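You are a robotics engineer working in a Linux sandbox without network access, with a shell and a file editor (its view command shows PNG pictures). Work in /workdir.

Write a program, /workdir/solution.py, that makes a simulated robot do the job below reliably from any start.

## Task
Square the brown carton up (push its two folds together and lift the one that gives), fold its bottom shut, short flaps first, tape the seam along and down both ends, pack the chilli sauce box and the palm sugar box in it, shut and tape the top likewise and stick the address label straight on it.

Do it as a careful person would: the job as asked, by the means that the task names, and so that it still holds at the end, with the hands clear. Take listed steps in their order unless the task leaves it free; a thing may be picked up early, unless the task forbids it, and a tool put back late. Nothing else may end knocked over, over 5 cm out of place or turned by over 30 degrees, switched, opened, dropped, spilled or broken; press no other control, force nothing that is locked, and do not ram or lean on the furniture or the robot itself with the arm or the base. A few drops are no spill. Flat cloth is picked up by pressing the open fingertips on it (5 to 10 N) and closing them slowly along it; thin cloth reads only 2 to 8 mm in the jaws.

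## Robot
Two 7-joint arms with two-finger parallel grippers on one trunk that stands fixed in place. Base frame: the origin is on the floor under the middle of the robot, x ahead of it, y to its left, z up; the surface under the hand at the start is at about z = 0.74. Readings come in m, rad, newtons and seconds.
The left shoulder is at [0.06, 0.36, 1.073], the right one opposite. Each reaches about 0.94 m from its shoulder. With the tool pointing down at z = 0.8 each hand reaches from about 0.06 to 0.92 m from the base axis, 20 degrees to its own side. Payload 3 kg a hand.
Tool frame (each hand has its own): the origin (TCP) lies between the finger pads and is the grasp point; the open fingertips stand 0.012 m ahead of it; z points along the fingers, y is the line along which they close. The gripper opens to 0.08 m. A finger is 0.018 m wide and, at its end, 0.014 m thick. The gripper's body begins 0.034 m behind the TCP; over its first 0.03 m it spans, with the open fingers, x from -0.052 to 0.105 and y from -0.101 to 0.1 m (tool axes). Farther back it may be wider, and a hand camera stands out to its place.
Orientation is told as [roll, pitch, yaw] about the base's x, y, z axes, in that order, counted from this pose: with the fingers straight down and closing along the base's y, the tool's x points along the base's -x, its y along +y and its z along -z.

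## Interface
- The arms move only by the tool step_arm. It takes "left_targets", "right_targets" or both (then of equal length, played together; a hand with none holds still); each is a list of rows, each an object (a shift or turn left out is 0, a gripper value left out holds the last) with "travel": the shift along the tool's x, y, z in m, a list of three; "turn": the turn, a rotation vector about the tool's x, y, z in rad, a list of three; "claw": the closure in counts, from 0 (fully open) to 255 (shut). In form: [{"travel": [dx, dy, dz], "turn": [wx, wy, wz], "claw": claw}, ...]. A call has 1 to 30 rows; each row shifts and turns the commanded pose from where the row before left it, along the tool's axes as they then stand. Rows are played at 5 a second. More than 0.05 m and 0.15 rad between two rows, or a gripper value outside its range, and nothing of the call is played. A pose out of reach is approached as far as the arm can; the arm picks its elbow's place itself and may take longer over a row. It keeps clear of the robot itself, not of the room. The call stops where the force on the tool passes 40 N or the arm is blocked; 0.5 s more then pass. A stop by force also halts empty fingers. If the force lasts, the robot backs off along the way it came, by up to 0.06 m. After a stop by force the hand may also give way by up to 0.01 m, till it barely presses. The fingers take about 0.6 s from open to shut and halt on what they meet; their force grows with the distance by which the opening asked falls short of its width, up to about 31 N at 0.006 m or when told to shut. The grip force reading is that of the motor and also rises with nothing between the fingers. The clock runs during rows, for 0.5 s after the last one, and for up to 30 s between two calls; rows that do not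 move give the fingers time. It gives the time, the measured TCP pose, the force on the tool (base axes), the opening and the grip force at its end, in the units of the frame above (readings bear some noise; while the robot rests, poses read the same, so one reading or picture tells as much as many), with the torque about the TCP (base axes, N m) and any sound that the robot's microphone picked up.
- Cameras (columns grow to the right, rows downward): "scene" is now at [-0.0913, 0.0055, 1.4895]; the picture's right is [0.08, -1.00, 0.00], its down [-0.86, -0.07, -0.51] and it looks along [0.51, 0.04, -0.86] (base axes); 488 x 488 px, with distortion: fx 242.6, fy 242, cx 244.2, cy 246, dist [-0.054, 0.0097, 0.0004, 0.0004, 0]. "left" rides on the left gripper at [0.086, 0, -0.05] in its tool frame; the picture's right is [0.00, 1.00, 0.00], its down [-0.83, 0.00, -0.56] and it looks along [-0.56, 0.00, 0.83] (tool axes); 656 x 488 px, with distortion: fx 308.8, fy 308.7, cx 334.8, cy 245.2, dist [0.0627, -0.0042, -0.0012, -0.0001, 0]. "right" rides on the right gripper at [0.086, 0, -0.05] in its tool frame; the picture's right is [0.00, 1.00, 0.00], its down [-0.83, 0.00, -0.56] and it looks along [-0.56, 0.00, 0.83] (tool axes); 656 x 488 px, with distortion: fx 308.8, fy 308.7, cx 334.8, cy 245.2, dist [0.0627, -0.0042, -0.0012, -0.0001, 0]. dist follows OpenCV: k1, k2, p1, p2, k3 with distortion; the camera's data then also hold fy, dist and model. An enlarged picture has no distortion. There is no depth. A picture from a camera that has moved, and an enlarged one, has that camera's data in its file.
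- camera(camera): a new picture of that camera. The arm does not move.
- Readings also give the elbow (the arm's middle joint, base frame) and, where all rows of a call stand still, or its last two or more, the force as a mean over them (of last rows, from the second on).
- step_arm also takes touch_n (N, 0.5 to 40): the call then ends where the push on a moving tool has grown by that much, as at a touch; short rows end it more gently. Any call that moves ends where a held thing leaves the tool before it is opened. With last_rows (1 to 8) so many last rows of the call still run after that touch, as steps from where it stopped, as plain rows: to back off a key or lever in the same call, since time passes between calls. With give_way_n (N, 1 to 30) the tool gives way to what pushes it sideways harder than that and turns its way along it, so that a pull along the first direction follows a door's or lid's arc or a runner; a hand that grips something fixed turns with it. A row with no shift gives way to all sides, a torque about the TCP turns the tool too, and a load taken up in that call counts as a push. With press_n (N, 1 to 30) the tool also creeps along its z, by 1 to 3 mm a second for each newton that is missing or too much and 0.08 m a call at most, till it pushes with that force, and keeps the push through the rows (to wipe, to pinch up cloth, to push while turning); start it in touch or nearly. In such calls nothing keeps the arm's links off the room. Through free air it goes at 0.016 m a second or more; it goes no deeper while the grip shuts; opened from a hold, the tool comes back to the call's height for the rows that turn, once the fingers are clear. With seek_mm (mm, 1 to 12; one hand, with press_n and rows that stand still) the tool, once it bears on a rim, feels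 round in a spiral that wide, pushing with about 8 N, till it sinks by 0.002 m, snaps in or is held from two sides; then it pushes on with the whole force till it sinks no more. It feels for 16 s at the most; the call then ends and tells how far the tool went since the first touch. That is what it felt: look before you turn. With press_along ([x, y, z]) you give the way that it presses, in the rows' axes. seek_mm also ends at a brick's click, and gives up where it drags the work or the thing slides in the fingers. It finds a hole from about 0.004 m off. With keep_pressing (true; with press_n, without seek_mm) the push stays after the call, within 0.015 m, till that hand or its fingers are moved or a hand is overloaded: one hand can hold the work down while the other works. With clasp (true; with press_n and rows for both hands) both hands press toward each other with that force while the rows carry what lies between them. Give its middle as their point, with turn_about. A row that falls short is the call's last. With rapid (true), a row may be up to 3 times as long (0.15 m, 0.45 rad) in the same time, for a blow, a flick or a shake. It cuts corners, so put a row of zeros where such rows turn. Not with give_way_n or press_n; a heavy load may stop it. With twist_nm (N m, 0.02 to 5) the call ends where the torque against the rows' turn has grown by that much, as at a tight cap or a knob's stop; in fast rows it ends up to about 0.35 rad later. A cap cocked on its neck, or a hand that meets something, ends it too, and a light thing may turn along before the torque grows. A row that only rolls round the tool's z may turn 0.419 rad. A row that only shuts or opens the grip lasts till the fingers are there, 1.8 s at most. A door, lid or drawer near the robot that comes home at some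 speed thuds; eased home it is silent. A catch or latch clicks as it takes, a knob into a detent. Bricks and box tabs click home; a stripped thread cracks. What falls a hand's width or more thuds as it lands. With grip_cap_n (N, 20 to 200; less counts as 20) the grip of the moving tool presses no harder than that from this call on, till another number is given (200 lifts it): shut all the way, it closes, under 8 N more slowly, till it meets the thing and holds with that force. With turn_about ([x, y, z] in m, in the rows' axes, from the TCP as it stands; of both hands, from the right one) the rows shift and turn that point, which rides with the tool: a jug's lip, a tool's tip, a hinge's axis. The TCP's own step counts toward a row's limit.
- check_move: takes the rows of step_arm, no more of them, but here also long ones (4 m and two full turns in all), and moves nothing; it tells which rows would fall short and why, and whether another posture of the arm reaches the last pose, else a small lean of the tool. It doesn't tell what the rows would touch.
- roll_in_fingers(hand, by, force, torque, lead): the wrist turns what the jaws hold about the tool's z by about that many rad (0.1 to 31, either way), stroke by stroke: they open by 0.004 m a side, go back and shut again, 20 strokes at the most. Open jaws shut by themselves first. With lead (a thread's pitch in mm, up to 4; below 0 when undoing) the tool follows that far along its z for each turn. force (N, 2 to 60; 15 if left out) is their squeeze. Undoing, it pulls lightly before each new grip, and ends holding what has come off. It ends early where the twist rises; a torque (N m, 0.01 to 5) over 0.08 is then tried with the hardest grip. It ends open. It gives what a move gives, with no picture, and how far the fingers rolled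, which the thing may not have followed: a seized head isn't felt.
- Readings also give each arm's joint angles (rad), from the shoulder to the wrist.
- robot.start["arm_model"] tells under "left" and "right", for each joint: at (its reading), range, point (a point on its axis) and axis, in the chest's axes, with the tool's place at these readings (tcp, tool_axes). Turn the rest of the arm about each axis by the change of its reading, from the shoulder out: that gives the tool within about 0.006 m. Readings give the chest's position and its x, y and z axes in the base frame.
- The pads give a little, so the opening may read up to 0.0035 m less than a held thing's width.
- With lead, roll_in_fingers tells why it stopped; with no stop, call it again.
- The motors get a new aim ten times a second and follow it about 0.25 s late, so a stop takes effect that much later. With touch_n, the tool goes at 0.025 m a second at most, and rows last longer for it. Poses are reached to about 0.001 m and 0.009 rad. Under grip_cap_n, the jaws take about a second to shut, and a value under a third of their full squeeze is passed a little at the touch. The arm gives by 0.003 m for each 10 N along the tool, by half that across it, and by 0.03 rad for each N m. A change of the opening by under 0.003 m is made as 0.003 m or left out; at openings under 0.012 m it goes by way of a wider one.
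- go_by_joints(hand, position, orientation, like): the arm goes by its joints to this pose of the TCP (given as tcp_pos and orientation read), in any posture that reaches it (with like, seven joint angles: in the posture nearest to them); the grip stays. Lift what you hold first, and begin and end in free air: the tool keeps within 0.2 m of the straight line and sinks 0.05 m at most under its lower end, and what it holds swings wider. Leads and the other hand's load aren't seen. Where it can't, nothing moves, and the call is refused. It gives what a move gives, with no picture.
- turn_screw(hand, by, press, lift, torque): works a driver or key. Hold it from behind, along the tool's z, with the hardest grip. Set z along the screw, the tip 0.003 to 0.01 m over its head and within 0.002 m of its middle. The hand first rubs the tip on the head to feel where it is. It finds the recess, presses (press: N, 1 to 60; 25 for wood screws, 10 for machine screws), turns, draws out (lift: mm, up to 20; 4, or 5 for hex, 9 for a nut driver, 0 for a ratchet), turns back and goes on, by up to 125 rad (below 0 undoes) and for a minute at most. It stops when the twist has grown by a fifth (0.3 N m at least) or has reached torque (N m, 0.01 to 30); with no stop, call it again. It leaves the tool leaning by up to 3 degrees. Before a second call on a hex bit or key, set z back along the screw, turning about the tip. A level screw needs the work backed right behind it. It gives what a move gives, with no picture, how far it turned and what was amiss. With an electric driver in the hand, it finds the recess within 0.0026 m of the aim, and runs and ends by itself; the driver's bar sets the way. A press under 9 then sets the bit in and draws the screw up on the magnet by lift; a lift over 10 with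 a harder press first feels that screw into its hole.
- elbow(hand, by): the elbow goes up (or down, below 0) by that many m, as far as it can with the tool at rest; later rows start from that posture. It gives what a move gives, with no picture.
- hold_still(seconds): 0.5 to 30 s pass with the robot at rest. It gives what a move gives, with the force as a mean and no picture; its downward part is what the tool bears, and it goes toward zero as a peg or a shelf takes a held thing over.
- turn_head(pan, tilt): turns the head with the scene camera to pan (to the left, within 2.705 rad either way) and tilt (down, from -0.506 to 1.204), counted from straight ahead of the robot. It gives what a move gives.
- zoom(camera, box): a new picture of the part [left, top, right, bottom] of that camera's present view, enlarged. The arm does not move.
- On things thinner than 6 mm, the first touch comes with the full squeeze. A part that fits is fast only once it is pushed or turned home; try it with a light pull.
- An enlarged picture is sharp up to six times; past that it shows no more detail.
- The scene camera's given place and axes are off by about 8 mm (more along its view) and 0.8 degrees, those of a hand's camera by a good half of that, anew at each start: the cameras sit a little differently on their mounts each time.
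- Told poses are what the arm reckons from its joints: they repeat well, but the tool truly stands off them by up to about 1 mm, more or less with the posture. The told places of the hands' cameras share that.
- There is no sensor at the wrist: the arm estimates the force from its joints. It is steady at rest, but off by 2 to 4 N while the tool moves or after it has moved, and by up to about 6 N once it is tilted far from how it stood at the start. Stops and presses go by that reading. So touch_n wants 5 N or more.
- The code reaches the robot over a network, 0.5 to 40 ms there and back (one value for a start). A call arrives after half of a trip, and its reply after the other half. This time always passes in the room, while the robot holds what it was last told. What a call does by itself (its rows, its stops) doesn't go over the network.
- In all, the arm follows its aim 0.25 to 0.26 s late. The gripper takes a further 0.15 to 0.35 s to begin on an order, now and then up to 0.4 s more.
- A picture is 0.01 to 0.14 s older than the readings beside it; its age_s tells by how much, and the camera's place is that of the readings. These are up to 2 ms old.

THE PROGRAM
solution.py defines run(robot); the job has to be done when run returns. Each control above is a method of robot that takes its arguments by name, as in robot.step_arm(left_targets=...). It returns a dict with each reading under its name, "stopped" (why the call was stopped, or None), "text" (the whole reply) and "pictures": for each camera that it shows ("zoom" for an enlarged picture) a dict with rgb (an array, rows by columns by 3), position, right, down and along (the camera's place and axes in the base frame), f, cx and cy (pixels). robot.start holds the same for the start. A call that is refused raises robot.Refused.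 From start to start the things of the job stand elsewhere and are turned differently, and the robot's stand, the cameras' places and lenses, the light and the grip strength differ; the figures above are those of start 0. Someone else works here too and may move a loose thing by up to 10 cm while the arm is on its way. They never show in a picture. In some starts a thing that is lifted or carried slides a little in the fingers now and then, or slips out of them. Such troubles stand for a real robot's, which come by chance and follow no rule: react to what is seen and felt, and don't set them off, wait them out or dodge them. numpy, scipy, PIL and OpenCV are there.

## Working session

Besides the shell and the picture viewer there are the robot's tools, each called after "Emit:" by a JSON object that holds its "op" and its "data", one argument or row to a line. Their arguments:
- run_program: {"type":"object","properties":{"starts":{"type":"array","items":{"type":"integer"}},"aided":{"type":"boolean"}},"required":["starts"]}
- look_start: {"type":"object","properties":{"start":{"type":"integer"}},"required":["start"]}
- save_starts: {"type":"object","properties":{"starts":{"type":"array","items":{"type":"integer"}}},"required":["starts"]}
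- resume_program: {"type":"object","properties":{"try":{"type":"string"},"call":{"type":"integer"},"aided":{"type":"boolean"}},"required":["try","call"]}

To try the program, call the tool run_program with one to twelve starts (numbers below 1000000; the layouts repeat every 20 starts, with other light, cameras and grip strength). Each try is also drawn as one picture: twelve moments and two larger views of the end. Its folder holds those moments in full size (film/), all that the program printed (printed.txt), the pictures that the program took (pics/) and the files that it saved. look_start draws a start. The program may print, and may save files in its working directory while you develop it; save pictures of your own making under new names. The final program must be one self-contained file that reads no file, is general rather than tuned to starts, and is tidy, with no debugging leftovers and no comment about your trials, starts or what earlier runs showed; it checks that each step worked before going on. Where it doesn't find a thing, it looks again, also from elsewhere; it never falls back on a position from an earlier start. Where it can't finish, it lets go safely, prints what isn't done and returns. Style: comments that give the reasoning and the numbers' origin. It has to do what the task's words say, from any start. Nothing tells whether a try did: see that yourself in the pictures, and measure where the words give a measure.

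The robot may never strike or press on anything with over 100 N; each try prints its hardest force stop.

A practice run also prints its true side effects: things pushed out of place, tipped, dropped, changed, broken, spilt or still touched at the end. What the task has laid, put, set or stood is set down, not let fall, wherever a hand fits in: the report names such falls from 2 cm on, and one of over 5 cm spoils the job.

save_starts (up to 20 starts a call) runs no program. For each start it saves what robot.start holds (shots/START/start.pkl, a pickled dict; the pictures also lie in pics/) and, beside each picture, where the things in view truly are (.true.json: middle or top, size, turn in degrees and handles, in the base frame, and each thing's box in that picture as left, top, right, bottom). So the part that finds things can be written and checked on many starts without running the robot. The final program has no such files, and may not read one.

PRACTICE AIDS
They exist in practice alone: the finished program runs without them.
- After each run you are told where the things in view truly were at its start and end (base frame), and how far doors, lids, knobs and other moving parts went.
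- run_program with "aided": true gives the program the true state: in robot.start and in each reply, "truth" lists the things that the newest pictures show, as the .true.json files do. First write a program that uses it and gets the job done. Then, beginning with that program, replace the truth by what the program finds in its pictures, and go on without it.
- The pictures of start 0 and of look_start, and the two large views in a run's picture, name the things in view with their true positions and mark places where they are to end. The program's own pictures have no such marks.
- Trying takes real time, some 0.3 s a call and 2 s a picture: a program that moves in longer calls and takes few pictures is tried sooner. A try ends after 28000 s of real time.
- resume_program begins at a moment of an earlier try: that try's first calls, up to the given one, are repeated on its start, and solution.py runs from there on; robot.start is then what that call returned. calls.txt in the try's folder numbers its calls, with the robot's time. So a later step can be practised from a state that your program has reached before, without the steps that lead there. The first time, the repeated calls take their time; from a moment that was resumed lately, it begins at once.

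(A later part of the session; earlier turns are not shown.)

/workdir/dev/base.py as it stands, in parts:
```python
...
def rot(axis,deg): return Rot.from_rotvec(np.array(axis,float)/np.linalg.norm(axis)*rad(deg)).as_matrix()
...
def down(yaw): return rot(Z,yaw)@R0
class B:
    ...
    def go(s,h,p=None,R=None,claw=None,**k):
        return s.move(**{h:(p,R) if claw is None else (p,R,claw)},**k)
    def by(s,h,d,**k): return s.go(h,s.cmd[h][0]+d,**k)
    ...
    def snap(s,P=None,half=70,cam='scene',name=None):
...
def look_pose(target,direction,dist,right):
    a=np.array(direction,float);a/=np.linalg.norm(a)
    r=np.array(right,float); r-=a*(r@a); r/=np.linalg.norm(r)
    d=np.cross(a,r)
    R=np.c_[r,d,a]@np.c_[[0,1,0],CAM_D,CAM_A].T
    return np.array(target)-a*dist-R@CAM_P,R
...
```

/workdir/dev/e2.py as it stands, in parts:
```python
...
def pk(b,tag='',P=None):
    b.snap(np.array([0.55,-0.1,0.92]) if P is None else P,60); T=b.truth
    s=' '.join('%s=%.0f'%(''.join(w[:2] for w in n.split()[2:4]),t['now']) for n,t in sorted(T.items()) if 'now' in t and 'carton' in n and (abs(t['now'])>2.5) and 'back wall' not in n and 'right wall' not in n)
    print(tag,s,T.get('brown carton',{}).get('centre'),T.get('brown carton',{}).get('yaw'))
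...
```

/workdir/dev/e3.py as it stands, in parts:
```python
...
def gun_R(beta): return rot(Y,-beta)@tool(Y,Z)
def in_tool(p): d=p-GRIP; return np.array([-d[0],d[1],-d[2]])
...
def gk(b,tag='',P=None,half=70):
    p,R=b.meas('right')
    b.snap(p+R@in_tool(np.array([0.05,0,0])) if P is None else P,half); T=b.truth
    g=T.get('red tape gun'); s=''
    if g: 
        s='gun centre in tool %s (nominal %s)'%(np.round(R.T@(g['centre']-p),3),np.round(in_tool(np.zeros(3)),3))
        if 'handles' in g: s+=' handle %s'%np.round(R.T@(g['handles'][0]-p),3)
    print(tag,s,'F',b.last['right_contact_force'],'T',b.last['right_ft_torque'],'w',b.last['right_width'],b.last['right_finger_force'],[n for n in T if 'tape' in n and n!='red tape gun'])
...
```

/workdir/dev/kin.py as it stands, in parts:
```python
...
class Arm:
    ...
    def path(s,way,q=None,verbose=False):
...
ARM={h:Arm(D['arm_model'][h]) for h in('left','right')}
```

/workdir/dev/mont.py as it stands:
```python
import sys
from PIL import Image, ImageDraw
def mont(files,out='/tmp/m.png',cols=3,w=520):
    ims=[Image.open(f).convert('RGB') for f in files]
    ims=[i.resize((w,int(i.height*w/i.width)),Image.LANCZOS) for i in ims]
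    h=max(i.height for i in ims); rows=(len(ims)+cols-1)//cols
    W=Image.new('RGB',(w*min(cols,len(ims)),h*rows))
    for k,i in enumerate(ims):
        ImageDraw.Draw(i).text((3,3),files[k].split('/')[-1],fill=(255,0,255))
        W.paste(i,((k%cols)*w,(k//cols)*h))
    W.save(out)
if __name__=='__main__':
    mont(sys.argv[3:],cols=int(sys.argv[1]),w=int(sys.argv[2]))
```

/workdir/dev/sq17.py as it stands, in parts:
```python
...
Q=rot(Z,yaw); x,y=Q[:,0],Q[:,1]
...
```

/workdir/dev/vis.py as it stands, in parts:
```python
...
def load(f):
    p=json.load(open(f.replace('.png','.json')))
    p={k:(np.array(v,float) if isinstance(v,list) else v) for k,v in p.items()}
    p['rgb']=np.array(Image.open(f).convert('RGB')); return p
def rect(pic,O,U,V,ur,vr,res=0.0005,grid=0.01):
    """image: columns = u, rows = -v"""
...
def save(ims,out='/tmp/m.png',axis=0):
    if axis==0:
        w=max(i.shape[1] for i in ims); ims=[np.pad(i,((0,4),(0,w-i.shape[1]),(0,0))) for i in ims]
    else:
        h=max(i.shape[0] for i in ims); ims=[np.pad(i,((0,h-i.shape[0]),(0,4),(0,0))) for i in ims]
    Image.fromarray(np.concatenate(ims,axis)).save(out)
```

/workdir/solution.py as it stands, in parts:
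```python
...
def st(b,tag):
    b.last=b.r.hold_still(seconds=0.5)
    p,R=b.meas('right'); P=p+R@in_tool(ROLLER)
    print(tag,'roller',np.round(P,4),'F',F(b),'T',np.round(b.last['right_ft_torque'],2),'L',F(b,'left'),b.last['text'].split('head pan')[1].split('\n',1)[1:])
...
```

View /tmp/m.png

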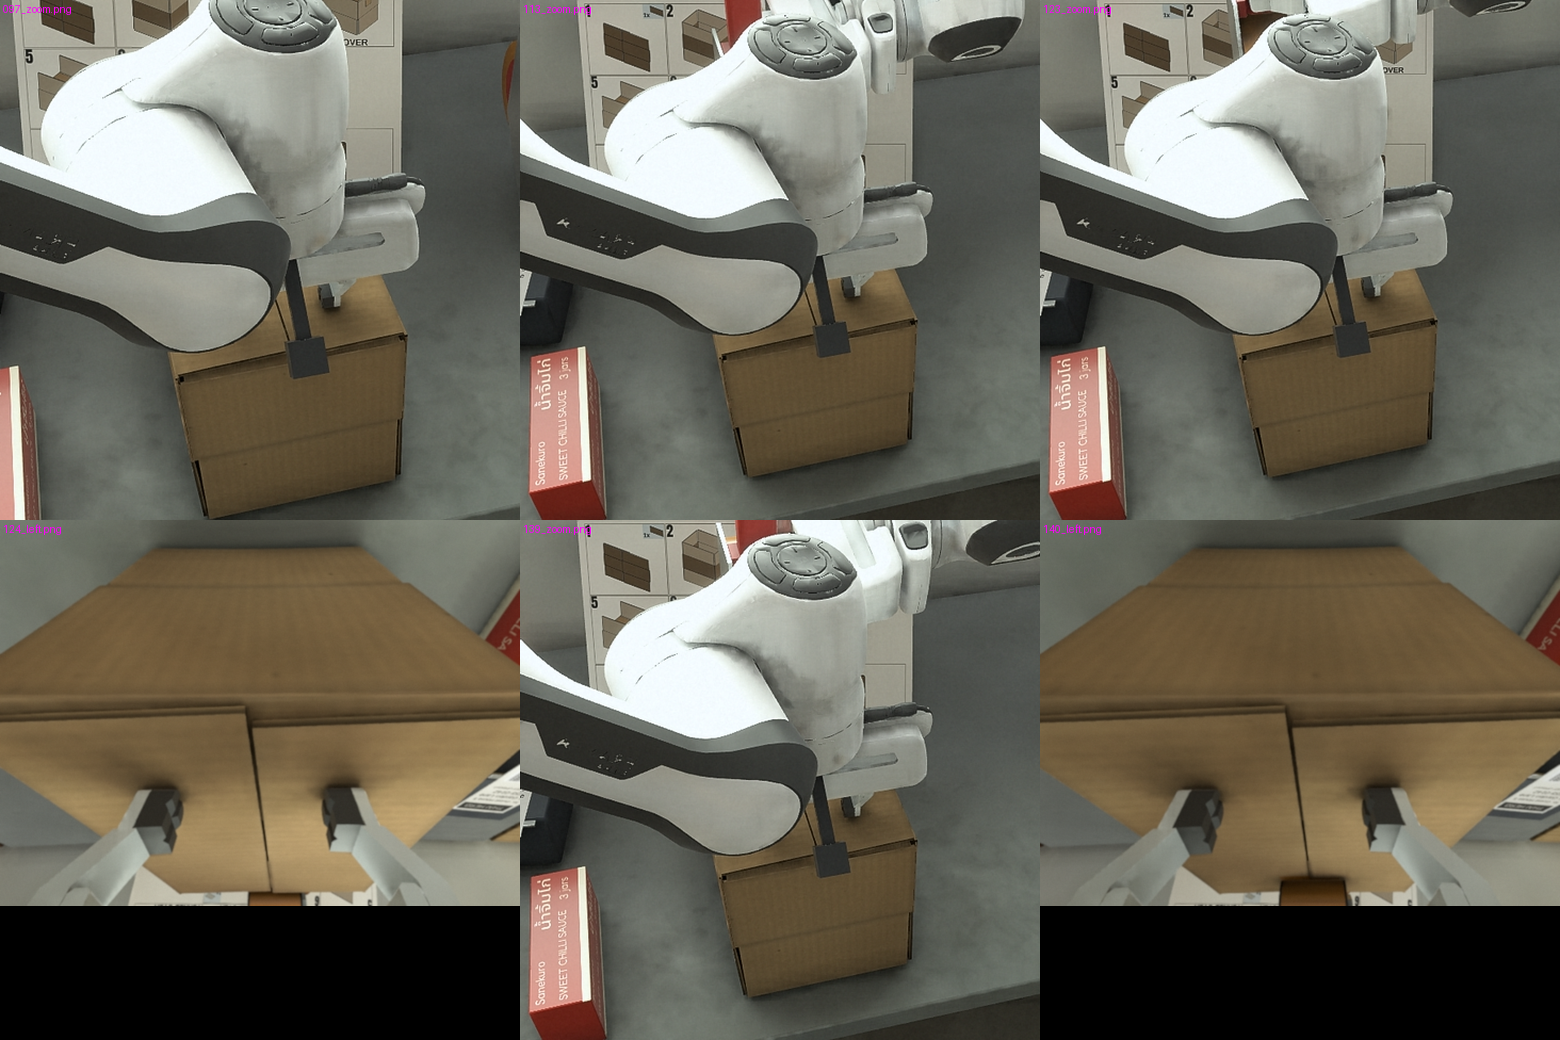

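```bash
cd /workdir; tail -3 runs/030_start21/calls.txt; sed -n '/^def F/,/^def run/p' /tmp/m.py | sed '$d' >> dev/e3.py; cat > /tmp/m.py <<'EOF'
def run(robot):
    b=B(robot)
    c=np.array([0.5365,-0.0895,0.931]); Q=rot(Z,3); e=Q@X
    b.by('left',0.04*Z,v=0.01); st(b,'left up'); pk(b)
    b.by('left',0.15*Y+0.03*Z)
    b.go('left',*look_pose(c+0.1*X,[0.1,-1,-0.35],0.25,[1,0,0]),claw=0); b.snap(cam='left'); pk(b)
    b.go('left',*look_pose(c+0.12*X,[-0.4,-1,-0.5],0.25,[1,0,0]),claw=0); b.snap(cam='left')
    for n,t in b.truth.items():
        if 'tape' in n: print(t)
EOF
cat dev/base.py dev/e2.py dev/e3.py /tmp/m.py > solution.py; python - <<'EOF'
import sys; sys.path.insert(0,'/workdir/dev')
from kin import *
c=np.array([0.5365,-0.0895,0.931])
for r in([1,0,0],[-1,0,0]):
    w=[(c+.15*Y+.07*Z,down(0)),look_pose(c+0.1*X,[0.1,-1,-0.35],0.25,r),look_pose(c+0.12*X,[-0.4,-1,-0.5],0.25,r)]
    print(np.round(w[1][1],2)); ARM['left'].path(w,verbose=True)
EOF
```

```text
115 165.3 s hold_still
116 165.3 s zoom
117 165.3 s camera
[[-0.05  1.    0.08]
 [ 0.8   0.09 -0.59]
 [-0.6   0.03 -0.8 ]]
  p [0.536 0.06  1.001] err 0.000 q [ 0.36  0.12  0.21  2.11 -0.03  0.92  0.58] elbow [0.17 0.3  1.38]
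  p [0.621 0.047 1.025] err 0.000 q [ 0.05  0.23  0.39  2.03  0.76  0.69 -1.62] elbow [0.2  0.32 1.36]
  p [0.711 0.026 1.037] err 0.000 q [ 0.12  0.74  0.34  1.15  0.33  1.39 -1.53] elbow [0.32 0.3  1.25]
[[-0.05 -1.    0.08]
 [ 0.25 -0.09 -0.96]
 [ 0.97 -0.03  0.26]]
  p [0.536 0.06  1.001] err 0.000 q [ 0.36  0.12  0.21  2.11 -0.03  0.92  0.58] elbow [0.17 0.3  1.38]
  p [0.621 0.076 0.943] err 0.000 q [-0.2   0.71  0.37  1.99  1.72  1.52  0.4 ] elbow [0.32 0.38 1.26]
  p [0.711 0.065 0.96 ] err 0.000 q [-0.09  1.01  0.31  1.32  1.35  1.66  1.02] elbow [0.37 0.36 1.17]
```

Emit:
{"op": "resume_program", "data": {
  "try": "030_start21",
  "call": 115,
  "aided": true
}}

```text
start 21: the program ran to its end; ended at 174 s after 10 calls; force stops 1, the hardest at 40 N; side effects: kit tape gun is still touched; picture: runs/031_start21/film.png
truly, at the start (base frame, m): brown carton middle [0.568, -0.043, 0.742], turned -82.0 degrees; chilli sauce box middle [0.486, 0.154, 0.775], turned 1.0 degrees; brown carton inside top [0.524, -0.049, 0.828], turned -82.0 degrees; palm sugar box middle [0.529, 0.325, 0.765], turned 56.0 degrees; address label middle [0.673, 0.227, 0.815], turned -98.0 degrees; label feeder middle [0.699, 0.223, 0.777], turned -98.0 degrees; brown carton back wall middle [0.592, -0.211, 0.752], turned to 178.0 degrees (shut 90.0, open 0.0); brown carton back top flap middle [0.685, -0.198, 0.752], turned to 0.0 degrees (shut 90.0, open 0.0); brown carton front top flap middle [0.661, -0.029, 0.742], turned to 0.0 degrees (shut 90.0, open 0.0); brown carton left wall middle [0.564, -0.008, 0.749], turned to 2.0 degrees (shut 90.0, open 0.0); brown carton left top flap middle [0.653, 0.005, 0.749], turned to 0.0 degrees (shut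 90.0, open 0.0); brown carton back bottom flap middle [0.499, -0.224, 0.752], turned to 0.0 degrees (shut 90.0, open 0.0); leaflet middle [0.899, -0.094, 0.873], turned -103.0 degrees; brown carton front bottom flap middle [0.476, -0.056, 0.742], turned to 0.0 degrees (shut 90.0, open 0.0); brown carton left bottom flap middle [0.474, -0.02, 0.749], turned to 0.0 degrees (shut 90.0, open 0.0); jar lid middle [0.615, 0.67, 0.755], turned -90.0 degrees
truly, at the end (base frame, m): brown carton middle [0.536, -0.003, 0.876], turned -177.0 degrees; chilli sauce box middle [0.483, 0.155, 0.775], turned 2.0 degrees; brown carton inside top [0.54, -0.089, 0.921], turned -177.0 degrees; palm sugar box middle [0.529, 0.325, 0.765], turned 56.0 degrees; address label middle [0.673, 0.227, 0.815], turned -98.0 degrees; red tape gun middle [0.636, -0.084, 1.089], turned 9.0 degrees; brown carton left bottom flap middle [0.615, -0.084, 0.923], turned to 90.0 degrees (shut 90.0, open 0.0); brown carton left wall middle [0.658, -0.084, 0.876], turned to 87.7 degrees (shut 90.0, open 0.0); brown carton front bottom flap middle [0.538, -0.046, 0.927], turned to 90.2 degrees (shut 90.0, open 0.0); brown carton back bottom flap middle [0.535, -0.133, 0.927], turned to 90.3 degrees (shut 90.0, open 0.0); brown carton right bottom flap middle [0.458, -0.095, 0.923], turned to 90.0 degrees (shut 90.0, open 0.0); brown carton left top flap middle [0.658, -0.084, 0.787], turned to 0.1 degrees (shut 90.0, open 0.0); brown carton back wall middle [0.537, -0.176, 0.876], turned to 92.3 degrees (shut 90.0, open 0.0); leaflet middle [0.899, -0.094, 0.873], turned -103.0 degrees; brown carton front top flap middle [0.536, -0.004, 0.783], turned to 1.3 degrees (shut 90.0, open 0.0); brown carton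 right wall middle [0.415, -0.095, 0.876], turned to 87.7 degrees (shut 90.0, open 0.0)
truly, parts that move: brown carton back wall turns from 90 (shut) to 0 (open) degrees: 178 at the start, 45 to 178 on the way, 92.3 at the end; brown carton back top flap turns from 90 (shut) to 0 (open) degrees: 0 at the start, -2.6 to 1.2 on the way, -0.6 at the end; brown carton front top flap turns from 90 (shut) to 0 (open) degrees: 0 at the start, 0 to 4.7 on the way, 1.3 at the end; brown carton left wall turns from 90 (shut) to 0 (open) degrees: 2 at the start, 2 to 135 on the way, 87.7 at the end; brown carton left top flap turns from 90 (shut) to 0 (open) degrees: 0 at the start, 0 to 0.1 on the way, 0.1 at the end; brown carton back bottom flap turns from 90 (shut) to 0 (open) degrees: 0 at the start, -78.7 to 90.3 on the way, 90.3 at the end; brown carton front bottom flap turns from 90 (shut) to 0 (open) degrees: 0 at the start, -78.7 to 90.3 on the way, 90.2 at the end; brown carton left bottom flap turns from 90 (shut) to 0 (open) degrees: 0 at the start, 0 to 90 on the way, 90 at the end
left up roller [ 0.6122 -0.0849  0.9406] F [ 2.  -5.1  2.1] T [0.28 0.47 0.11] L [ 1.4 -1.2 -2.1] ['stops so far: 1, the hardest at 40 N']
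 babo=90 frbo=90 lebo=90 lewa=88 ribo=90 [0.536, -0.002, 0.876] -177.0
 babo=90 frbo=90 lebo=90 lewa=88 ribo=90 [0.536, -0.002, 0.876] -177.0
{'name': 'red tape gun', 'centre': [0.636, -0.084, 1.089], 'size': [0.307, 0.125, 0.058], 'yaw': 9.0, 'tilt': 91, 'foot_top_z': [0.926, 1.251], 'handles': [[0.603, -0.088, 1.178]]}
```

```bash
cd /workdir; rm -f /tmp/m.png; python dev/mont.py 2 700 $(ls runs/031_start21/pics/*png | tail -4)
```

```text
(no output)
```

View /tmp/m.png

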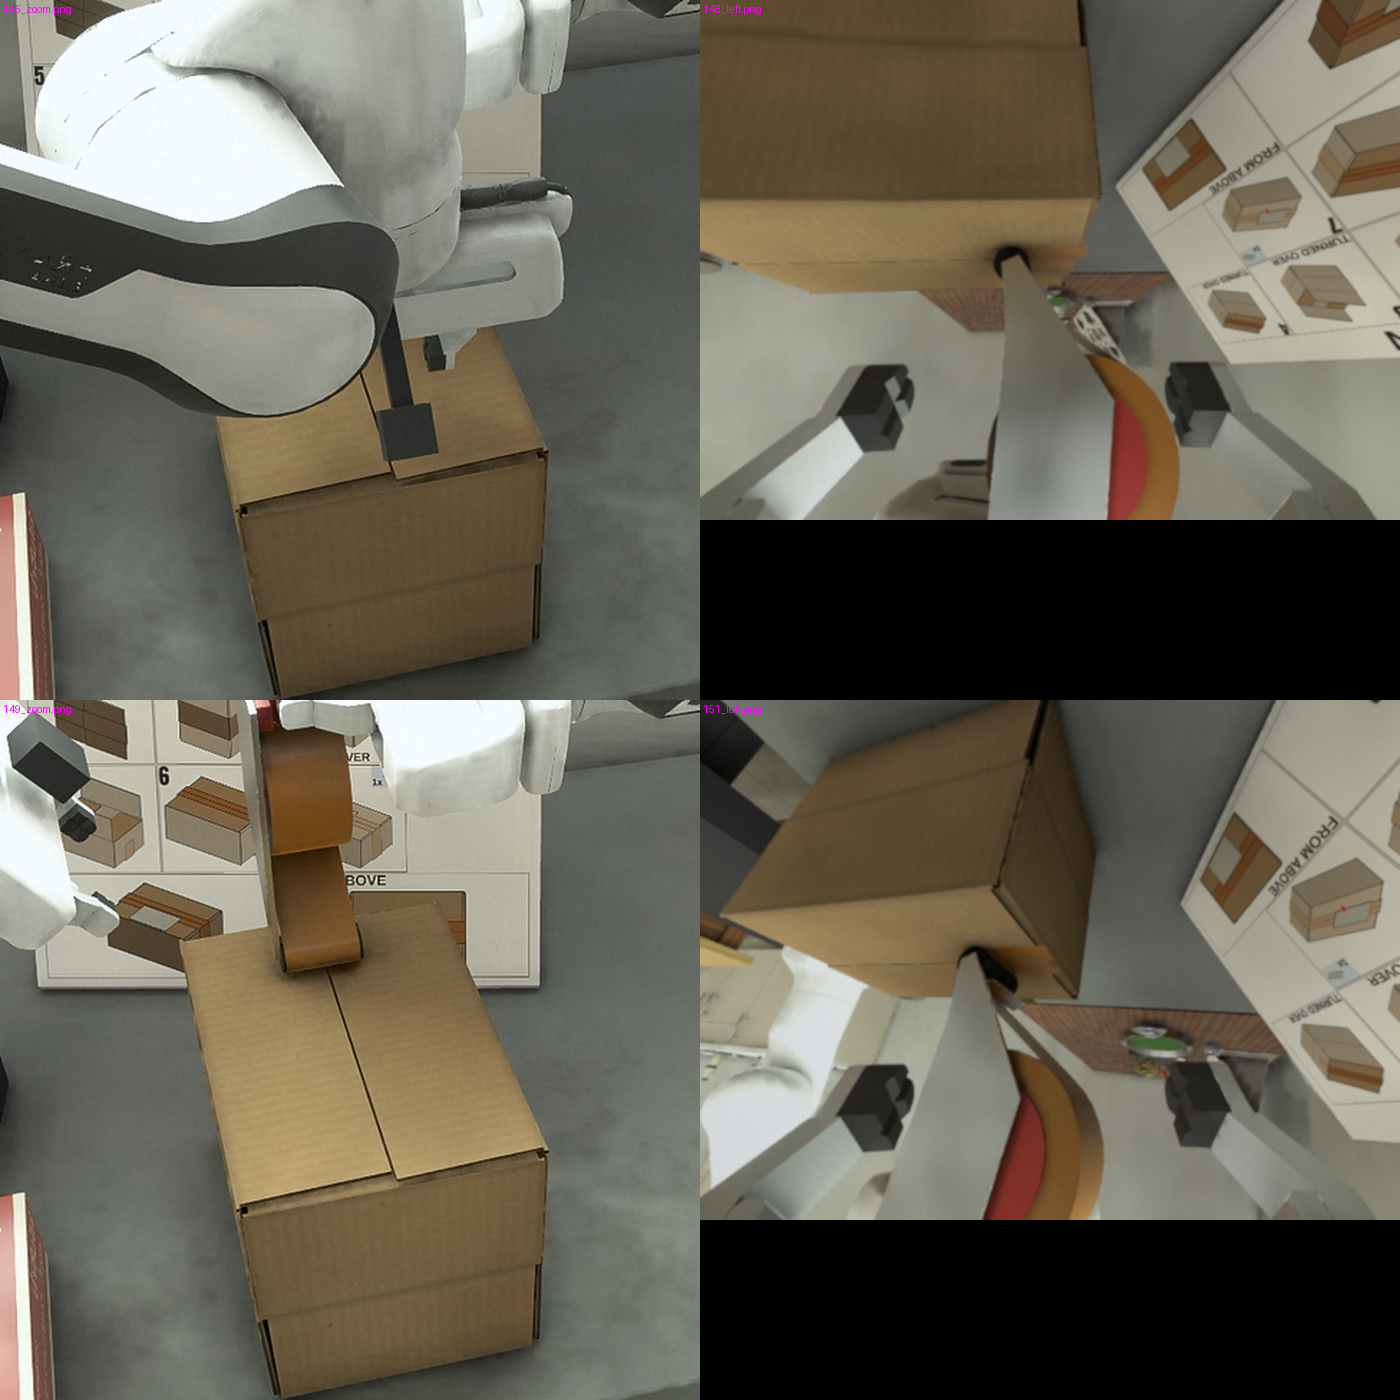

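```bash
cd /workdir; sed -n 74,92p runs/030_start21/calls.txt | tr '\n' ';'; cat > /tmp/m.py <<'EOF'
def run(robot):
    b=B(robot)
    c=np.array([0.5365,-0.0895,0.931]); Q=rot(Z,3); e=Q@X
    def gp(x,z,beta):
        R=Q@gun_R(beta); return (c+x*e+z*Z-R@in_tool(ROLLER),R)
    b.go('right',*gp(0.145,-0.055,0),v=0.01); st(b,'free')
    for x in(0.134,0.131,0.128,0.125,0.122):
        b.go('right',*gp(x,-0.055,0),v=0.002); st(b,x)
    gk(b,'wall',c)
    for z in(-0.04,-0.02,-0.005):
        b.go('right',*gp(0.124,z,0),v=0.004); st(b,z)
    gk(b,'up',c)
    b.go('right',*gp(0.128,0.004,0),v=0.003); st(b,'e1')
    b.go('right',*gp(0.124,0.008,0),v=0.003); st(b,'e2')
    for x in(0.11,0.07):
        b.go('right',*gp(x,0.007,5),v=0.004); st(b,x)
    gk(b,'top',c)
    b.by('left',0.04*Z,v=0.01)
    b.by('left',0.15*Y+0.03*Z)
    b.go('left',*look_pose(c+0.12*X,[-0.4,-1,-0.5],0.25,[1,0,0]),claw=0); b.snap(cam='left'); b.snap(c+0.12*X-0.02*Z,100,'left')
EOF
sed -i "s/,b.last\['text'\].split('head pan')\[1\].split('\\\\n',1)\[1:\])$/,b.last['right_width'],b.last['right_finger_force'],[l for l in b.last['text'].split('head pan')[1].split('\\\\n')[1:] if 'stops so far' not in l])/" dev/e3.py; tail -5 dev/e3.py; cat dev/base.py dev/e2.py dev/e3.py /tmp/m.py > solution.py
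```

```text
74 121.8 s step_arm;75 121.8 s camera;76 121.8 s zoom;77 127.4 s step_arm;78 127.4 s zoom;79 127.5 s zoom;80 129.8 s step_arm;81 130.7 s step_arm;82 131.7 s hold_still;83 133.3 s step_arm;84 134.3 s hold_still;85 135.2 s step_arm;86 136.2 s hold_still;87 137.0 s step_arm;88 138.0 s hold_still;89 138.7 s step_arm;90 139.7 s hold_still;91 140.5 s step_arm;92 141.5 s hold_still;    p,R=b.meas('right'); P=p+R@in_tool(ROLLER)
    print(tag,'roller',np.round(P,4),'F',F(b),'T',np.round(b.last['right_ft_torque'],2),'L',F(b,'left'),b.last['right_width'],b.last['right_finger_force'],[l for l in b.last['text'].split('head pan')[1].split('\n')[1:] if 'stops so far' not in l])
def where(b,z):
    pk(b,'where'); T=b.truth; t=T['brown carton']; Q=rot(Z,(t['yaw']+90)%180-90)
    c=np.array(t['centre'])-0.087*Q@Y; c[2]=z; return c,Q
```

Emit:
{"op": "resume_program", "data": {
  "try": "030_start21",
  "call": 81,
  "aided": true
}}

```text
start 21: the program ran to its end; ended at 168 s after 36 calls; force stops 1, the hardest at 40 N; side effects: kit tape gun is still touched; picture: runs/032_start21/film.png
truly, at the start (base frame, m): brown carton middle [0.568, -0.043, 0.742], turned -82.0 degrees; chilli sauce box middle [0.486, 0.154, 0.775], turned 1.0 degrees; brown carton inside top [0.524, -0.049, 0.828], turned -82.0 degrees; palm sugar box middle [0.529, 0.325, 0.765], turned 56.0 degrees; address label middle [0.673, 0.227, 0.815], turned -98.0 degrees; label feeder middle [0.699, 0.223, 0.777], turned -98.0 degrees; brown carton back wall middle [0.592, -0.211, 0.752], turned to 178.0 degrees (shut 90.0, open 0.0); brown carton back top flap middle [0.685, -0.198, 0.752], turned to 0.0 degrees (shut 90.0, open 0.0); brown carton front top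 flap middle [0.661, -0.029, 0.742], turned to 0.0 degrees (shut 90.0, open 0.0); brown carton left wall middle [0.564, -0.008, 0.749], turned to 2.0 degrees (shut 90.0, open 0.0); brown carton left top flap middle [0.653, 0.005, 0.749], turned to 0.0 degrees (shut 90.0, open 0.0); brown carton back bottom flap middle [0.499, -0.224, 0.752], turned to 0.0 degrees (shut 90.0, open 0.0); leaflet middle [0.899, -0.094, 0.873], turned -103.0 degrees; brown carton front bottom flap middle [0.476, -0.056, 0.742], turned to 0.0 degrees (shut 90.0, open 0.0); brown carton left bottom flap middle [0.474, -0.02, 0.749], turned to 0.0 degrees (shut 90.0, open 0.0); jar lid middle [0.615, 0.67, 0.755], turned -90.0 degrees
truly, at the end (base frame, m): brown carton middle [0.536, -0.002, 0.876], turned -177.0 degrees; chilli sauce box middle [0.483, 0.155, 0.775], turned 2.0 degrees; brown carton inside top [0.54, -0.089, 0.921], turned -177.0 degrees; palm sugar box middle [0.529, 0.325, 0.765], turned 56.0 degrees; address label middle [0.673, 0.227, 0.815], turned -98.0 degrees; red tape gun middle [0.643, -0.083, 1.086], turned 15.0 degrees; brown carton left bottom flap middle [0.615, -0.084, 0.923], turned to 90.0 degrees (shut 90.0, open 0.0); brown carton left wall middle [0.658, -0.084, 0.876], turned to 87.7 degrees (shut 90.0, open 0.0); brown carton front bottom flap middle [0.538, -0.046, 0.927], turned to 90.2 degrees (shut 90.0, open 0.0); brown carton back bottom flap middle [0.535, -0.133, 0.927], turned to 90.3 degrees (shut 90.0, open 0.0); brown carton right bottom flap middle [0.458, -0.095, 0.923], turned to 90.0 degrees (shut 90.0, open 0.0); brown carton left top flap middle [0.658, -0.084, 0.786], turned to 0.1 degrees (shut 90.0, open 0.0); brown carton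 back wall middle [0.537, -0.176, 0.876], turned to 92.3 degrees (shut 90.0, open 0.0); leaflet middle [0.899, -0.094, 0.873], turned -103.0 degrees; brown carton front top flap middle [0.536, -0.003, 0.783], turned to 1.4 degrees (shut 90.0, open 0.0); label feeder middle [0.699, 0.223, 0.777], turned -98.0 degrees
truly, parts that move: brown carton back wall turns from 90 (shut) to 0 (open) degrees: 178 at the start, 45 to 178 on the way, 92.3 at the end; brown carton back top flap turns from 90 (shut) to 0 (open) degrees: 0 at the start, -2.6 to 1.2 on the way, -0.6 at the end; brown carton front top flap turns from 90 (shut) to 0 (open) degrees: 0 at the start, 0 to 4.7 on the way, 1.4 at the end; brown carton left wall turns from 90 (shut) to 0 (open) degrees: 2 at the start, 2 to 135 on the way, 87.7 at the end; brown carton left top flap turns from 90 (shut) to 0 (open) degrees: 0 at the start, 0 to 0.1 on the way, 0.1 at the end; brown carton back bottom flap turns from 90 (shut) to 0 (open) degrees: 0 at the start, -78.7 to 90.3 on the way, 90.3 at the end; brown carton front bottom flap turns from 90 (shut) to 0 (open) degrees: 0 at the start, -78.7 to 90.3 on the way, 90.2 at the end; brown carton left bottom flap turns from 90 (shut) to 0 (open) degrees: 0 at the start, 0 to 90 on the way, 90 at the end
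free roller [ 0.681  -0.081   0.8764] F [ 1.  -5.2 -5.6] T [ 0.2   0.58 -0.01] L [ 0.2 -1.   9. ] 0.0221 22.5 []
0.134 roller [ 0.6731 -0.082   0.8767] F [ 3.7 -4.2 -5.5] T [0.5  0.19 0.13] L [ 0.2 -0.5  9.2] 0.0221 22.9 []
0.131 roller [ 0.6724 -0.0823  0.8768] F [ 4.8 -3.8 -6.2] T [0.51 0.13 0.16] L [ 0.1 -0.6  9. ] 0.0221 22.6 []
0.128 roller [ 0.6691 -0.082   0.8762] F [ 5.2 -4.  -5.7] T [ 0.44 -0.08  0.19] L [ 0.  -0.4  9.1] 0.0221 23.1 []
0.125 roller [ 0.666  -0.0823  0.8764] F [ 5.3 -4.5 -5.4] T [0.48 0.02 0.15] L [-0.2 -0.4  9.1] 0.0226 23.0 []
0.122 roller [ 0.6636 -0.0824  0.8762] F [ 5.4 -4.8 -5.2] T [0.42 0.08 0.32] L [-0.2 -0.4  9.4] 0.0228 23.7 []
wall gun centre in tool [-0.042  0.02   0.   ] (nominal [-0.042  0.017 -0.   ]) handle [ 0.051 -0.002 -0.002] F [5.4, -4.8, -5.2] T [0.42, 0.08, 0.32] w 0.0228 23.7 []
-0.04 roller [ 0.6631 -0.0822  0.8915] F [ 3.3 -5.4 -5.9] T [ 0.4   0.15 -0.08] L [-0.1 -0.8  9.1] 0.0228 23.1 []
-0.02 roller [ 0.6632 -0.0825  0.9113] F [ 2.8 -4.5 -5.4] T [ 0.29  0.15 -0.11] L [-0.1 -0.6  9.1] 0.0228 23.7 []
-0.005 roller [ 0.6634 -0.0828  0.9269] F [ 2.9 -4.5 -5. ] T [ 0.15  0.02 -0.18] L [-0.2 -0.5  9.2] 0.0228 23.1 []
up gun centre in tool [-0.042  0.019  0.   ] (nominal [-0.042  0.017 -0.   ]) handle [ 0.05  -0.003 -0.001] F [2.9, -4.5, -5.0] T [0.15, 0.02, -0.18] w 0.0228 23.1 []
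e1 roller [ 0.6654 -0.0823  0.9357] F [ 2.2 -5.  -5.5] T [ 0.33  0.24 -0.05] L [ 0.  -0.7  9.2] 0.0221 23.3 []
e2 roller [ 0.6616 -0.0825  0.9401] F [ 2.4 -4.6 -3. ] T [ 0.48  0.29 -0.1 ] L [ 0.2 -0.7  8.9] 0.0221 22.9 []
0.11 roller [ 0.6462 -0.0826  0.9416] F [ 2.  -5.1  3.6] T [0.5  0.75 0.04] L [ 0.8 -1.1  8.1] 0.0221 22.7 []
0.07 roller [ 0.6063 -0.0846  0.9415] F [ 2.4 -4.6  6.8] T [0.32 0.68 0.01] L [ 0.8 -1.1  8.1] 0.0221 22.5 []
top gun centre in tool [-0.043  0.017  0.   ] (nominal [-0.042  0.017 -0.   ]) handle [ 0.05  -0.    -0.002] F [2.4, -4.6, 6.8] T [0.32, 0.68, 0.01] w 0.0221 22.5 []
OFF left [-0.0004  0.0017 -0.0043] 0.007 ['stops so far: 1, the hardest at 40 N']
```

```bash
cd /workdir; rm -f /tmp/m.png; python dev/mont.py 2 600 $(ls runs/032_start21/pics/*png | tail -1) $(ls runs/032_start21/pics/*left.png | tail -1)
```

```text
(no output)
```

View /tmp/m.png

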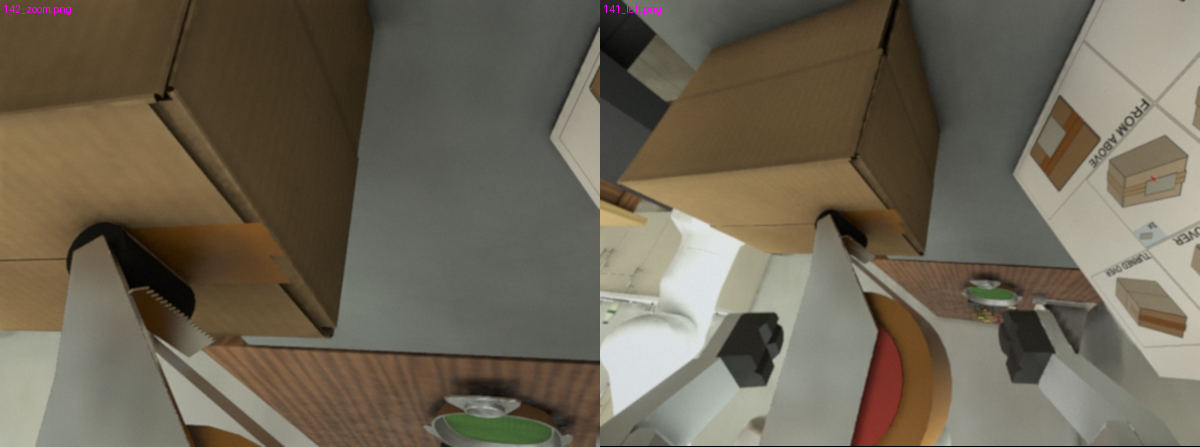

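```bash
cd /workdir; cat >> dev/e3.py <<'EOF'
def look(b,c):
    b.by('left',0.04*Z,v=0.01)
    b.by('left',0.15*Y+0.03*Z)
    b.go('left',*look_pose(c+0.12*X,[-0.4,-1,-0.5],0.25,[1,0,0]),claw=0); b.snap(cam='left'); b.snap(c+0.10*X-0.02*Z,100,'left')
EOF
cat > /tmp/m.py <<'EOF'
def run(robot):
    b=B(robot)
    c=np.array([0.5365,-0.0895,0.931]); Q=rot(Z,3); e=Q@X
    def gp(x,z,beta):
        R=Q@gun_R(beta); return (c+x*e+z*Z-R@in_tool(ROLLER),R)
    b.go('right',*gp(0.15,0.025,0),v=0.01); b.go('right',*gp(0.112,0.02,0),v=0.01); st(b,'free')
    for x,z in((0.112,.0115),(0.11,.0105),(0.10,.0105),(0.09,.010),(0.08,.0095),(0.07,.009),(0.06,.0085),(0.05,.008),(0.04,.0075)):
        b.go('right',*gp(x,z,0),v=0.002); st(b,x)
    look(b,c)
EOF
cat dev/base.py dev/e2.py dev/e3.py /tmp/m.py > solution.py
```

```text
(no output)
```

Emit:
{"op": "resume_program", "data": {
  "try": "030_start21",
  "call": 81,
  "aided": true
}}

```text
start 21: the program ran to its end; ended at 165 s after 27 calls; force stops 0; side effects: kit tape gun is still touched; picture: runs/033_start21/film.png
truly, at the start (base frame, m): brown carton middle [0.568, -0.043, 0.742], turned -82.0 degrees; chilli sauce box middle [0.486, 0.154, 0.775], turned 1.0 degrees; brown carton inside top [0.524, -0.049, 0.828], turned -82.0 degrees; palm sugar box middle [0.529, 0.325, 0.765], turned 56.0 degrees; address label middle [0.673, 0.227, 0.815], turned -98.0 degrees; label feeder middle [0.699, 0.223, 0.777], turned -98.0 degrees; brown carton back wall middle [0.592, -0.211, 0.752], turned to 178.0 degrees (shut 90.0, open 0.0); brown carton back top flap middle [0.685, -0.198, 0.752], turned to 0.0 degrees (shut 90.0, open 0.0); brown carton front top flap middle [0.661, -0.029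, 0.742], turned to 0.0 degrees (shut 90.0, open 0.0); brown carton left wall middle [0.564, -0.008, 0.749], turned to 2.0 degrees (shut 90.0, open 0.0); brown carton left top flap middle [0.653, 0.005, 0.749], turned to 0.0 degrees (shut 90.0, open 0.0); brown carton back bottom flap middle [0.499, -0.224, 0.752], turned to 0.0 degrees (shut 90.0, open 0.0); leaflet middle [0.899, -0.094, 0.873], turned -103.0 degrees; brown carton front bottom flap middle [0.476, -0.056, 0.742], turned to 0.0 degrees (shut 90.0, open 0.0); brown carton left bottom flap middle [0.474, -0.02, 0.749], turned to 0.0 degrees (shut 90.0, open 0.0); jar lid middle [0.615, 0.67, 0.755], turned -90.0 degrees
truly, at the end (base frame, m): brown carton middle [0.536, -0.003, 0.876], turned -177.0 degrees; chilli sauce box middle [0.483, 0.155, 0.775], turned 2.0 degrees; brown carton inside top [0.54, -0.089, 0.921], turned -177.0 degrees; palm sugar box middle [0.529, 0.325, 0.765], turned 56.0 degrees; address label middle [0.673, 0.227, 0.815], turned -98.0 degrees; red tape gun middle [0.625, -0.084, 1.082], turned 121.0 degrees; brown carton left bottom flap middle [0.615, -0.084, 0.923], turned to 90.0 degrees (shut 90.0, open 0.0); brown carton left wall middle [0.658, -0.084, 0.876], turned to 87.7 degrees (shut 90.0, open 0.0); brown carton front bottom flap middle [0.538, -0.046, 0.927], turned to 90.1 degrees (shut 90.0, open 0.0); brown carton back bottom flap middle [0.535, -0.133, 0.927], turned to 90.3 degrees (shut 90.0, open 0.0); brown carton right bottom flap middle [0.458, -0.095, 0.923], turned to 90.0 degrees (shut 90.0, open 0.0); brown carton back wall middle [0.537, -0.176, 0.876], turned to 92.3 degrees (shut 90.0, open 0.0); brown carton left top flap middle [0.658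, -0.084, 0.787], turned to 0.1 degrees (shut 90.0, open 0.0); leaflet middle [0.899, -0.094, 0.873], turned -103.0 degrees; brown carton front top flap middle [0.536, -0.004, 0.783], turned to 1.4 degrees (shut 90.0, open 0.0); brown carton right wall middle [0.415, -0.095, 0.876], turned to 87.7 degrees (shut 90.0, open 0.0)
truly, parts that move: brown carton back wall turns from 90 (shut) to 0 (open) degrees: 178 at the start, 92.3 to 178 on the way, 92.3 at the end; brown carton back top flap turns from 90 (shut) to 0 (open) degrees: 0 at the start, 0 to 0 on the way, 0 at the end; brown carton front top flap turns from 90 (shut) to 0 (open) degrees: 0 at the start, 0 to 1.4 on the way, 1.4 at the end; brown carton left wall turns from 90 (shut) to 0 (open) degrees: 2 at the start, 2 to 87.7 on the way, 87.7 at the end; brown carton left top flap turns from 90 (shut) to 0 (open) degrees: 0 at the start, 0 to 0.1 on the way, 0.1 at the end; brown carton back bottom flap turns from 90 (shut) to 0 (open) degrees: 0 at the start, 0 to 90.3 on the way, 90.3 at the end; brown carton front bottom flap turns from 90 (shut) to 0 (open) degrees: 0 at the start, 0 to 90.1 on the way, 90.1 at the end; brown carton left bottom flap turns from 90 (shut) to 0 (open) degrees: 0 at the start, 0 to 90 on the way, 90 at the end
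free roller [ 0.6481 -0.0834  0.9519] F [ 0.9 -4.5 -5. ] T [ 0.22  0.6  -0.08] L [ 0.9 -0.7  9. ] 0.0221 22.5 []
0.112 roller [ 0.6479 -0.0833  0.9436] F [ 0.7 -5.7 -5.2] T [0.15 0.6  0.04] L [ 0.8 -0.6  8.9] 0.0221 23.1 []
0.11 roller [ 0.6464 -0.0828  0.9424] F [ 1.  -5.2 -5.3] T [0.36 0.58 0.12] L [ 0.8 -0.6  9.2] 0.0221 23.1 []
0.1 roller [ 0.6365 -0.0838  0.9429] F [ 0.7 -4.8 -5.4] T [0.3  0.72 0.16] L [ 0.7 -0.5  9.1] 0.0221 23.3 []
0.09 roller [ 0.626  -0.0846  0.9415] F [ 0.7 -5.  -5.7] T [0.34 0.65 0.01] L [ 0.8 -0.6  9.2] 0.0221 23.2 []
0.08 roller [ 0.6164 -0.0845  0.9414] F [ 0.6 -4.8 -5.3] T [0.43 0.73 0.14] L [ 0.8 -0.3  9.1] 0.0221 23.6 []
0.07 roller [ 0.6054 -0.0853  0.9409] F [ 0.6 -5.7 -1.5] T [0.36 0.42 0.06] L [ 1.2 -0.4  9. ] 0.0221 23.2 []
0.06 roller [ 0.5948 -0.0857  0.9411] F [ 1.7 -6.2 -1.5] T [0.34 0.4  0.02] L [ 0.9 -0.3  9. ] 0.0221 23.0 []
0.05 roller [ 0.5854 -0.0861  0.9409] F [ 2.5 -5.4  1.6] T [0.42 0.52 0.19] L [ 1.2 -0.5  8.6] 0.0221 23.4 []
0.04 roller [ 0.5747 -0.0864  0.9407] F [ 2.3 -5.8  1.4] T [0.47 0.75 0.32] L [ 1.3 -0.6  8.4] 0.0221 22.6 []
```

```bash
cd /workdir; rm -f /tmp/m.png; python - <<'EOF'
import sys,glob; sys.path.insert(0,'dev')
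from vis import *
from base import *
p=load(sorted(glob.glob('runs/033_start21/pics/*left.png'))[-1]); Q=rot(Z,3)
im=rect(p,[0.5365,-0.0895,0.929],Q@X,Q@Y,(0.0,0.16),(-0.05,0.05),res=0.00025)
save([im,load(sorted(glob.glob('runs/033_start21/pics/*zoom.png'))[-1])['rgb']],axis=1)
EOF
```

```text
(no output)
```

View /tmp/m.png

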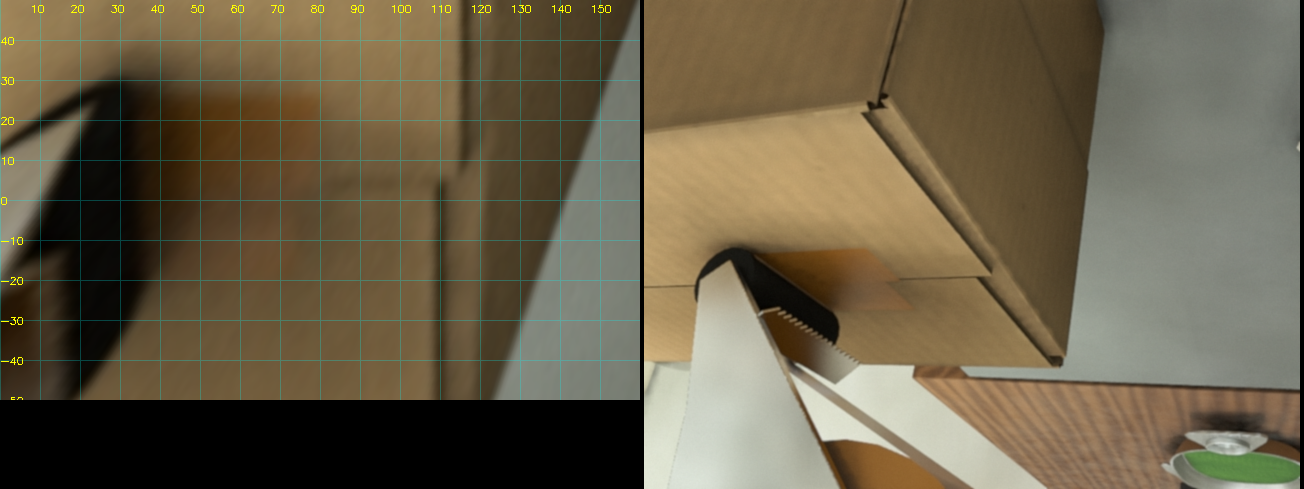

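```bash
cd /workdir; cat > /tmp/m.py <<'EOF'
def run(robot):
    b=B(robot)
    c=np.array([0.5365,-0.0895,0.931]); Q=rot(Z,3); e=Q@X
    def gp(x,z,beta):
        R=Q@gun_R(beta); return (c+x*e+z*Z-R@in_tool(ROLLER),R)
    b.go('right',*gp(0.145,-0.08,-12),v=0.01); st(b,'free')
    for k,be in enumerate((-12,-18,-24,-30,-36)):
        z=-0.08+0.013*k
        b.go('right',*gp(0.138,z,be),v=0.004)
        b.go('right',*gp(0.127,z,be),v=0.002); st(b,(z,be))
    for z in(-0.015,-0.005):
        b.go('right',*gp(0.128,z,-36),v=0.004); st(b,z)
    gk(b,'up',c)
    b.go('right',*gp(0.128,0.004,-25),v=0.003); st(b,'e1')
    b.go('right',*gp(0.124,0.008,-10),v=0.003); st(b,'e2')
    for x in(0.11,0.07):
        b.go('right',*gp(x,0.0085,5),v=0.004); st(b,x)
    look(b,c)
EOF
cat dev/base.py dev/e2.py dev/e3.py /tmp/m.py > solution.py
```

```text
(no output)
```

Emit:
{"op": "resume_program", "data": {
  "try": "030_start21",
  "call": 81,
  "aided": true
}}

```text
start 21: the program ran to its end; ended at 185 s after 37 calls; force stops 0; side effects: kit tape gun is still touched; picture: runs/034_start21/film.png
truly, at the start (base frame, m): brown carton middle [0.568, -0.043, 0.742], turned -82.0 degrees; chilli sauce box middle [0.486, 0.154, 0.775], turned 1.0 degrees; brown carton inside top [0.524, -0.049, 0.828], turned -82.0 degrees; palm sugar box middle [0.529, 0.325, 0.765], turned 56.0 degrees; address label middle [0.673, 0.227, 0.815], turned -98.0 degrees; label feeder middle [0.699, 0.223, 0.777], turned -98.0 degrees; brown carton back wall middle [0.592, -0.211, 0.752], turned to 178.0 degrees (shut 90.0, open 0.0); brown carton back top flap middle [0.685, -0.198, 0.752], turned to 0.0 degrees (shut 90.0, open 0.0); brown carton front top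 flap middle [0.661, -0.029, 0.742], turned to 0.0 degrees (shut 90.0, open 0.0); brown carton left wall middle [0.564, -0.008, 0.749], turned to 2.0 degrees (shut 90.0, open 0.0); brown carton left top flap middle [0.653, 0.005, 0.749], turned to 0.0 degrees (shut 90.0, open 0.0); brown carton back bottom flap middle [0.499, -0.224, 0.752], turned to 0.0 degrees (shut 90.0, open 0.0); leaflet middle [0.899, -0.094, 0.873], turned -103.0 degrees; brown carton front bottom flap middle [0.476, -0.056, 0.742], turned to 0.0 degrees (shut 90.0, open 0.0); brown carton left bottom flap middle [0.474, -0.02, 0.749], turned to 0.0 degrees (shut 90.0, open 0.0); jar lid middle [0.615, 0.67, 0.755], turned -90.0 degrees
truly, at the end (base frame, m): brown carton middle [0.375, -0.007, 0.876], turned -170.0 degrees; chilli sauce box middle [0.483, 0.155, 0.775], turned 2.0 degrees; brown carton inside top [0.39, -0.093, 0.921], turned -170.0 degrees; palm sugar box middle [0.529, 0.325, 0.765], turned 56.0 degrees; address label middle [0.673, 0.227, 0.815], turned -98.0 degrees; red tape gun middle [0.644, -0.083, 1.075], turned 20.0 degrees; brown carton left bottom flap middle [0.465, -0.078, 0.923], turned to 89.7 degrees (shut 90.0, open 0.0); brown carton left wall middle [0.507, -0.072, 0.876], turned to 87.8 degrees (shut 90.0, open 0.0); leaflet middle [0.899, -0.094, 0.873], turned -103.0 degrees; brown carton back bottom flap middle [0.392, -0.137, 0.927], turned to 90.0 degrees (shut 90.0, open 0.0); brown carton front bottom flap middle [0.383, -0.05, 0.927], turned to 90.0 degrees (shut 90.0, open 0.0); label feeder middle [0.699, 0.223, 0.777], turned -98.0 degrees; brown carton left top flap middle [0.507, -0.072, 0.787], turned to 0.1 degrees (shut 90.0, open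 0.0); brown carton back wall middle [0.399, -0.179, 0.876], turned to 92.2 degrees (shut 90.0, open 0.0); brown carton right bottom flap middle [0.31, -0.108, 0.923], turned to 89.7 degrees (shut 90.0, open 0.0); brown carton back top flap middle [0.399, -0.179, 0.783], turned to -0.5 degrees (shut 90.0, open 0.0)
truly, parts that move: brown carton back wall turns from 90 (shut) to 0 (open) degrees: 178 at the start, 92.2 to 178 on the way, 92.2 at the end; brown carton back top flap turns from 90 (shut) to 0 (open) degrees: 0 at the start, -0.5 to 0 on the way, -0.5 at the end; brown carton front top flap turns from 90 (shut) to 0 (open) degrees: 0 at the start, 0 to 1.5 on the way, 1.5 at the end; brown carton left wall turns from 90 (shut) to 0 (open) degrees: 2 at the start, 2 to 87.8 on the way, 87.8 at the end; brown carton left top flap turns from 90 (shut) to 0 (open) degrees: 0 at the start, 0 to 0.1 on the way, 0.1 at the end; brown carton back bottom flap turns from 90 (shut) to 0 (open) degrees: 0 at the start, 0 to 90 on the way, 90 at the end; brown carton front bottom flap turns from 90 (shut) to 0 (open) degrees: 0 at the start, 0 to 90.1 on the way, 90 at the end; brown carton left bottom flap turns from 90 (shut) to 0 (open) degrees: 0 at the start, 0 to 89.9 on the way, 89.7 at the end
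free roller [ 0.6814 -0.0813  0.8513] F [ 0.9 -5.2 -4.8] T [0.02 0.51 0.01] L [ 0.7 -0.6  9. ] 0.0221 22.5 []
(-0.08, -12) roller [ 0.6679 -0.082   0.8505] F [ 4.  -5.6 -5.2] T [ 0.44 -0.02  0.06] L [ 0.4 -0.6  9.1] 0.0223 22.6 []
(-0.067, -18) roller [ 0.6674 -0.0821  0.8629] F [ 5.  -4.7 -4.8] T [0.47 0.04 0.06] L [ 0.3 -0.4  9.2] 0.0226 23.1 []
(-0.054000000000000006, -24) roller [ 0.6677 -0.0829  0.8758] F [ 5.3 -5.6 -5.7] T [ 0.35 -0.14  0.22] L [ 0.2 -0.5  9.2] 0.0226 23.3 []
(-0.041, -30) roller [ 0.6673 -0.0823  0.8898] F [ 4.7 -6.1 -4.2] T [ 0.52 -0.24 -0.01] L [ 0.1 -0.2  9.3] 0.0228 23.0 []
(-0.028000000000000004, -36) roller [ 0.6664 -0.082   0.9013] F [ 5.3 -5.  -4.6] T [ 0.27 -0.18  0.16] L [-0.1 -0.2  9.2] 0.023 24.3 []
-0.015 roller [ 0.6664 -0.0825  0.915 ] F [ 3.6 -5.2 -6.6] T [ 0.63 -0.04 -0.14] L [-0.1 -0.1  9.2] 0.023 22.8 []
-0.005 roller [ 0.6664 -0.0824  0.9249] F [ 3.9 -4.9 -6. ] T [0.59 0.01 0.03] L [-0.1 -0.4  9.3] 0.023 23.2 []
up gun centre in tool [-0.045  0.02   0.   ] (nominal [-0.042  0.017 -0.   ]) handle [ 0.047 -0.003 -0.001] F [3.9, -4.9, -6.0] T [0.59, 0.01, 0.03] w 0.023 23.2 []
e1 roller [ 0.6643 -0.0821  0.9364] F [ 2.9 -4.2 -5.9] T [ 0.39  0.05 -0.17] L [ 0.3 -0.8  9.2] 0.0228 23.3 []
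e2 roller [ 0.6607 -0.082   0.9394] F [ 2.2 -4.7 -4.9] T [0.4  0.12 0.1 ] L [ 0.1 -0.6  9.3] 0.0228 23.0 []
0.11 roller [ 0.6486 -0.0831  0.9415] F [ 4.2 -3.6 -3.6] T [ 0.5  -0.03  0.05] L [ 0.4 -0.6  9.2] 0.0235 23.1 []
0.07 roller [ 0.6123 -0.0849  0.9418] F [ 5.  -4.9 -0.6] T [ 0.55 -0.45  0.05] L [ 0.5 -0.5  9.1] 0.0274 22.8 []
```

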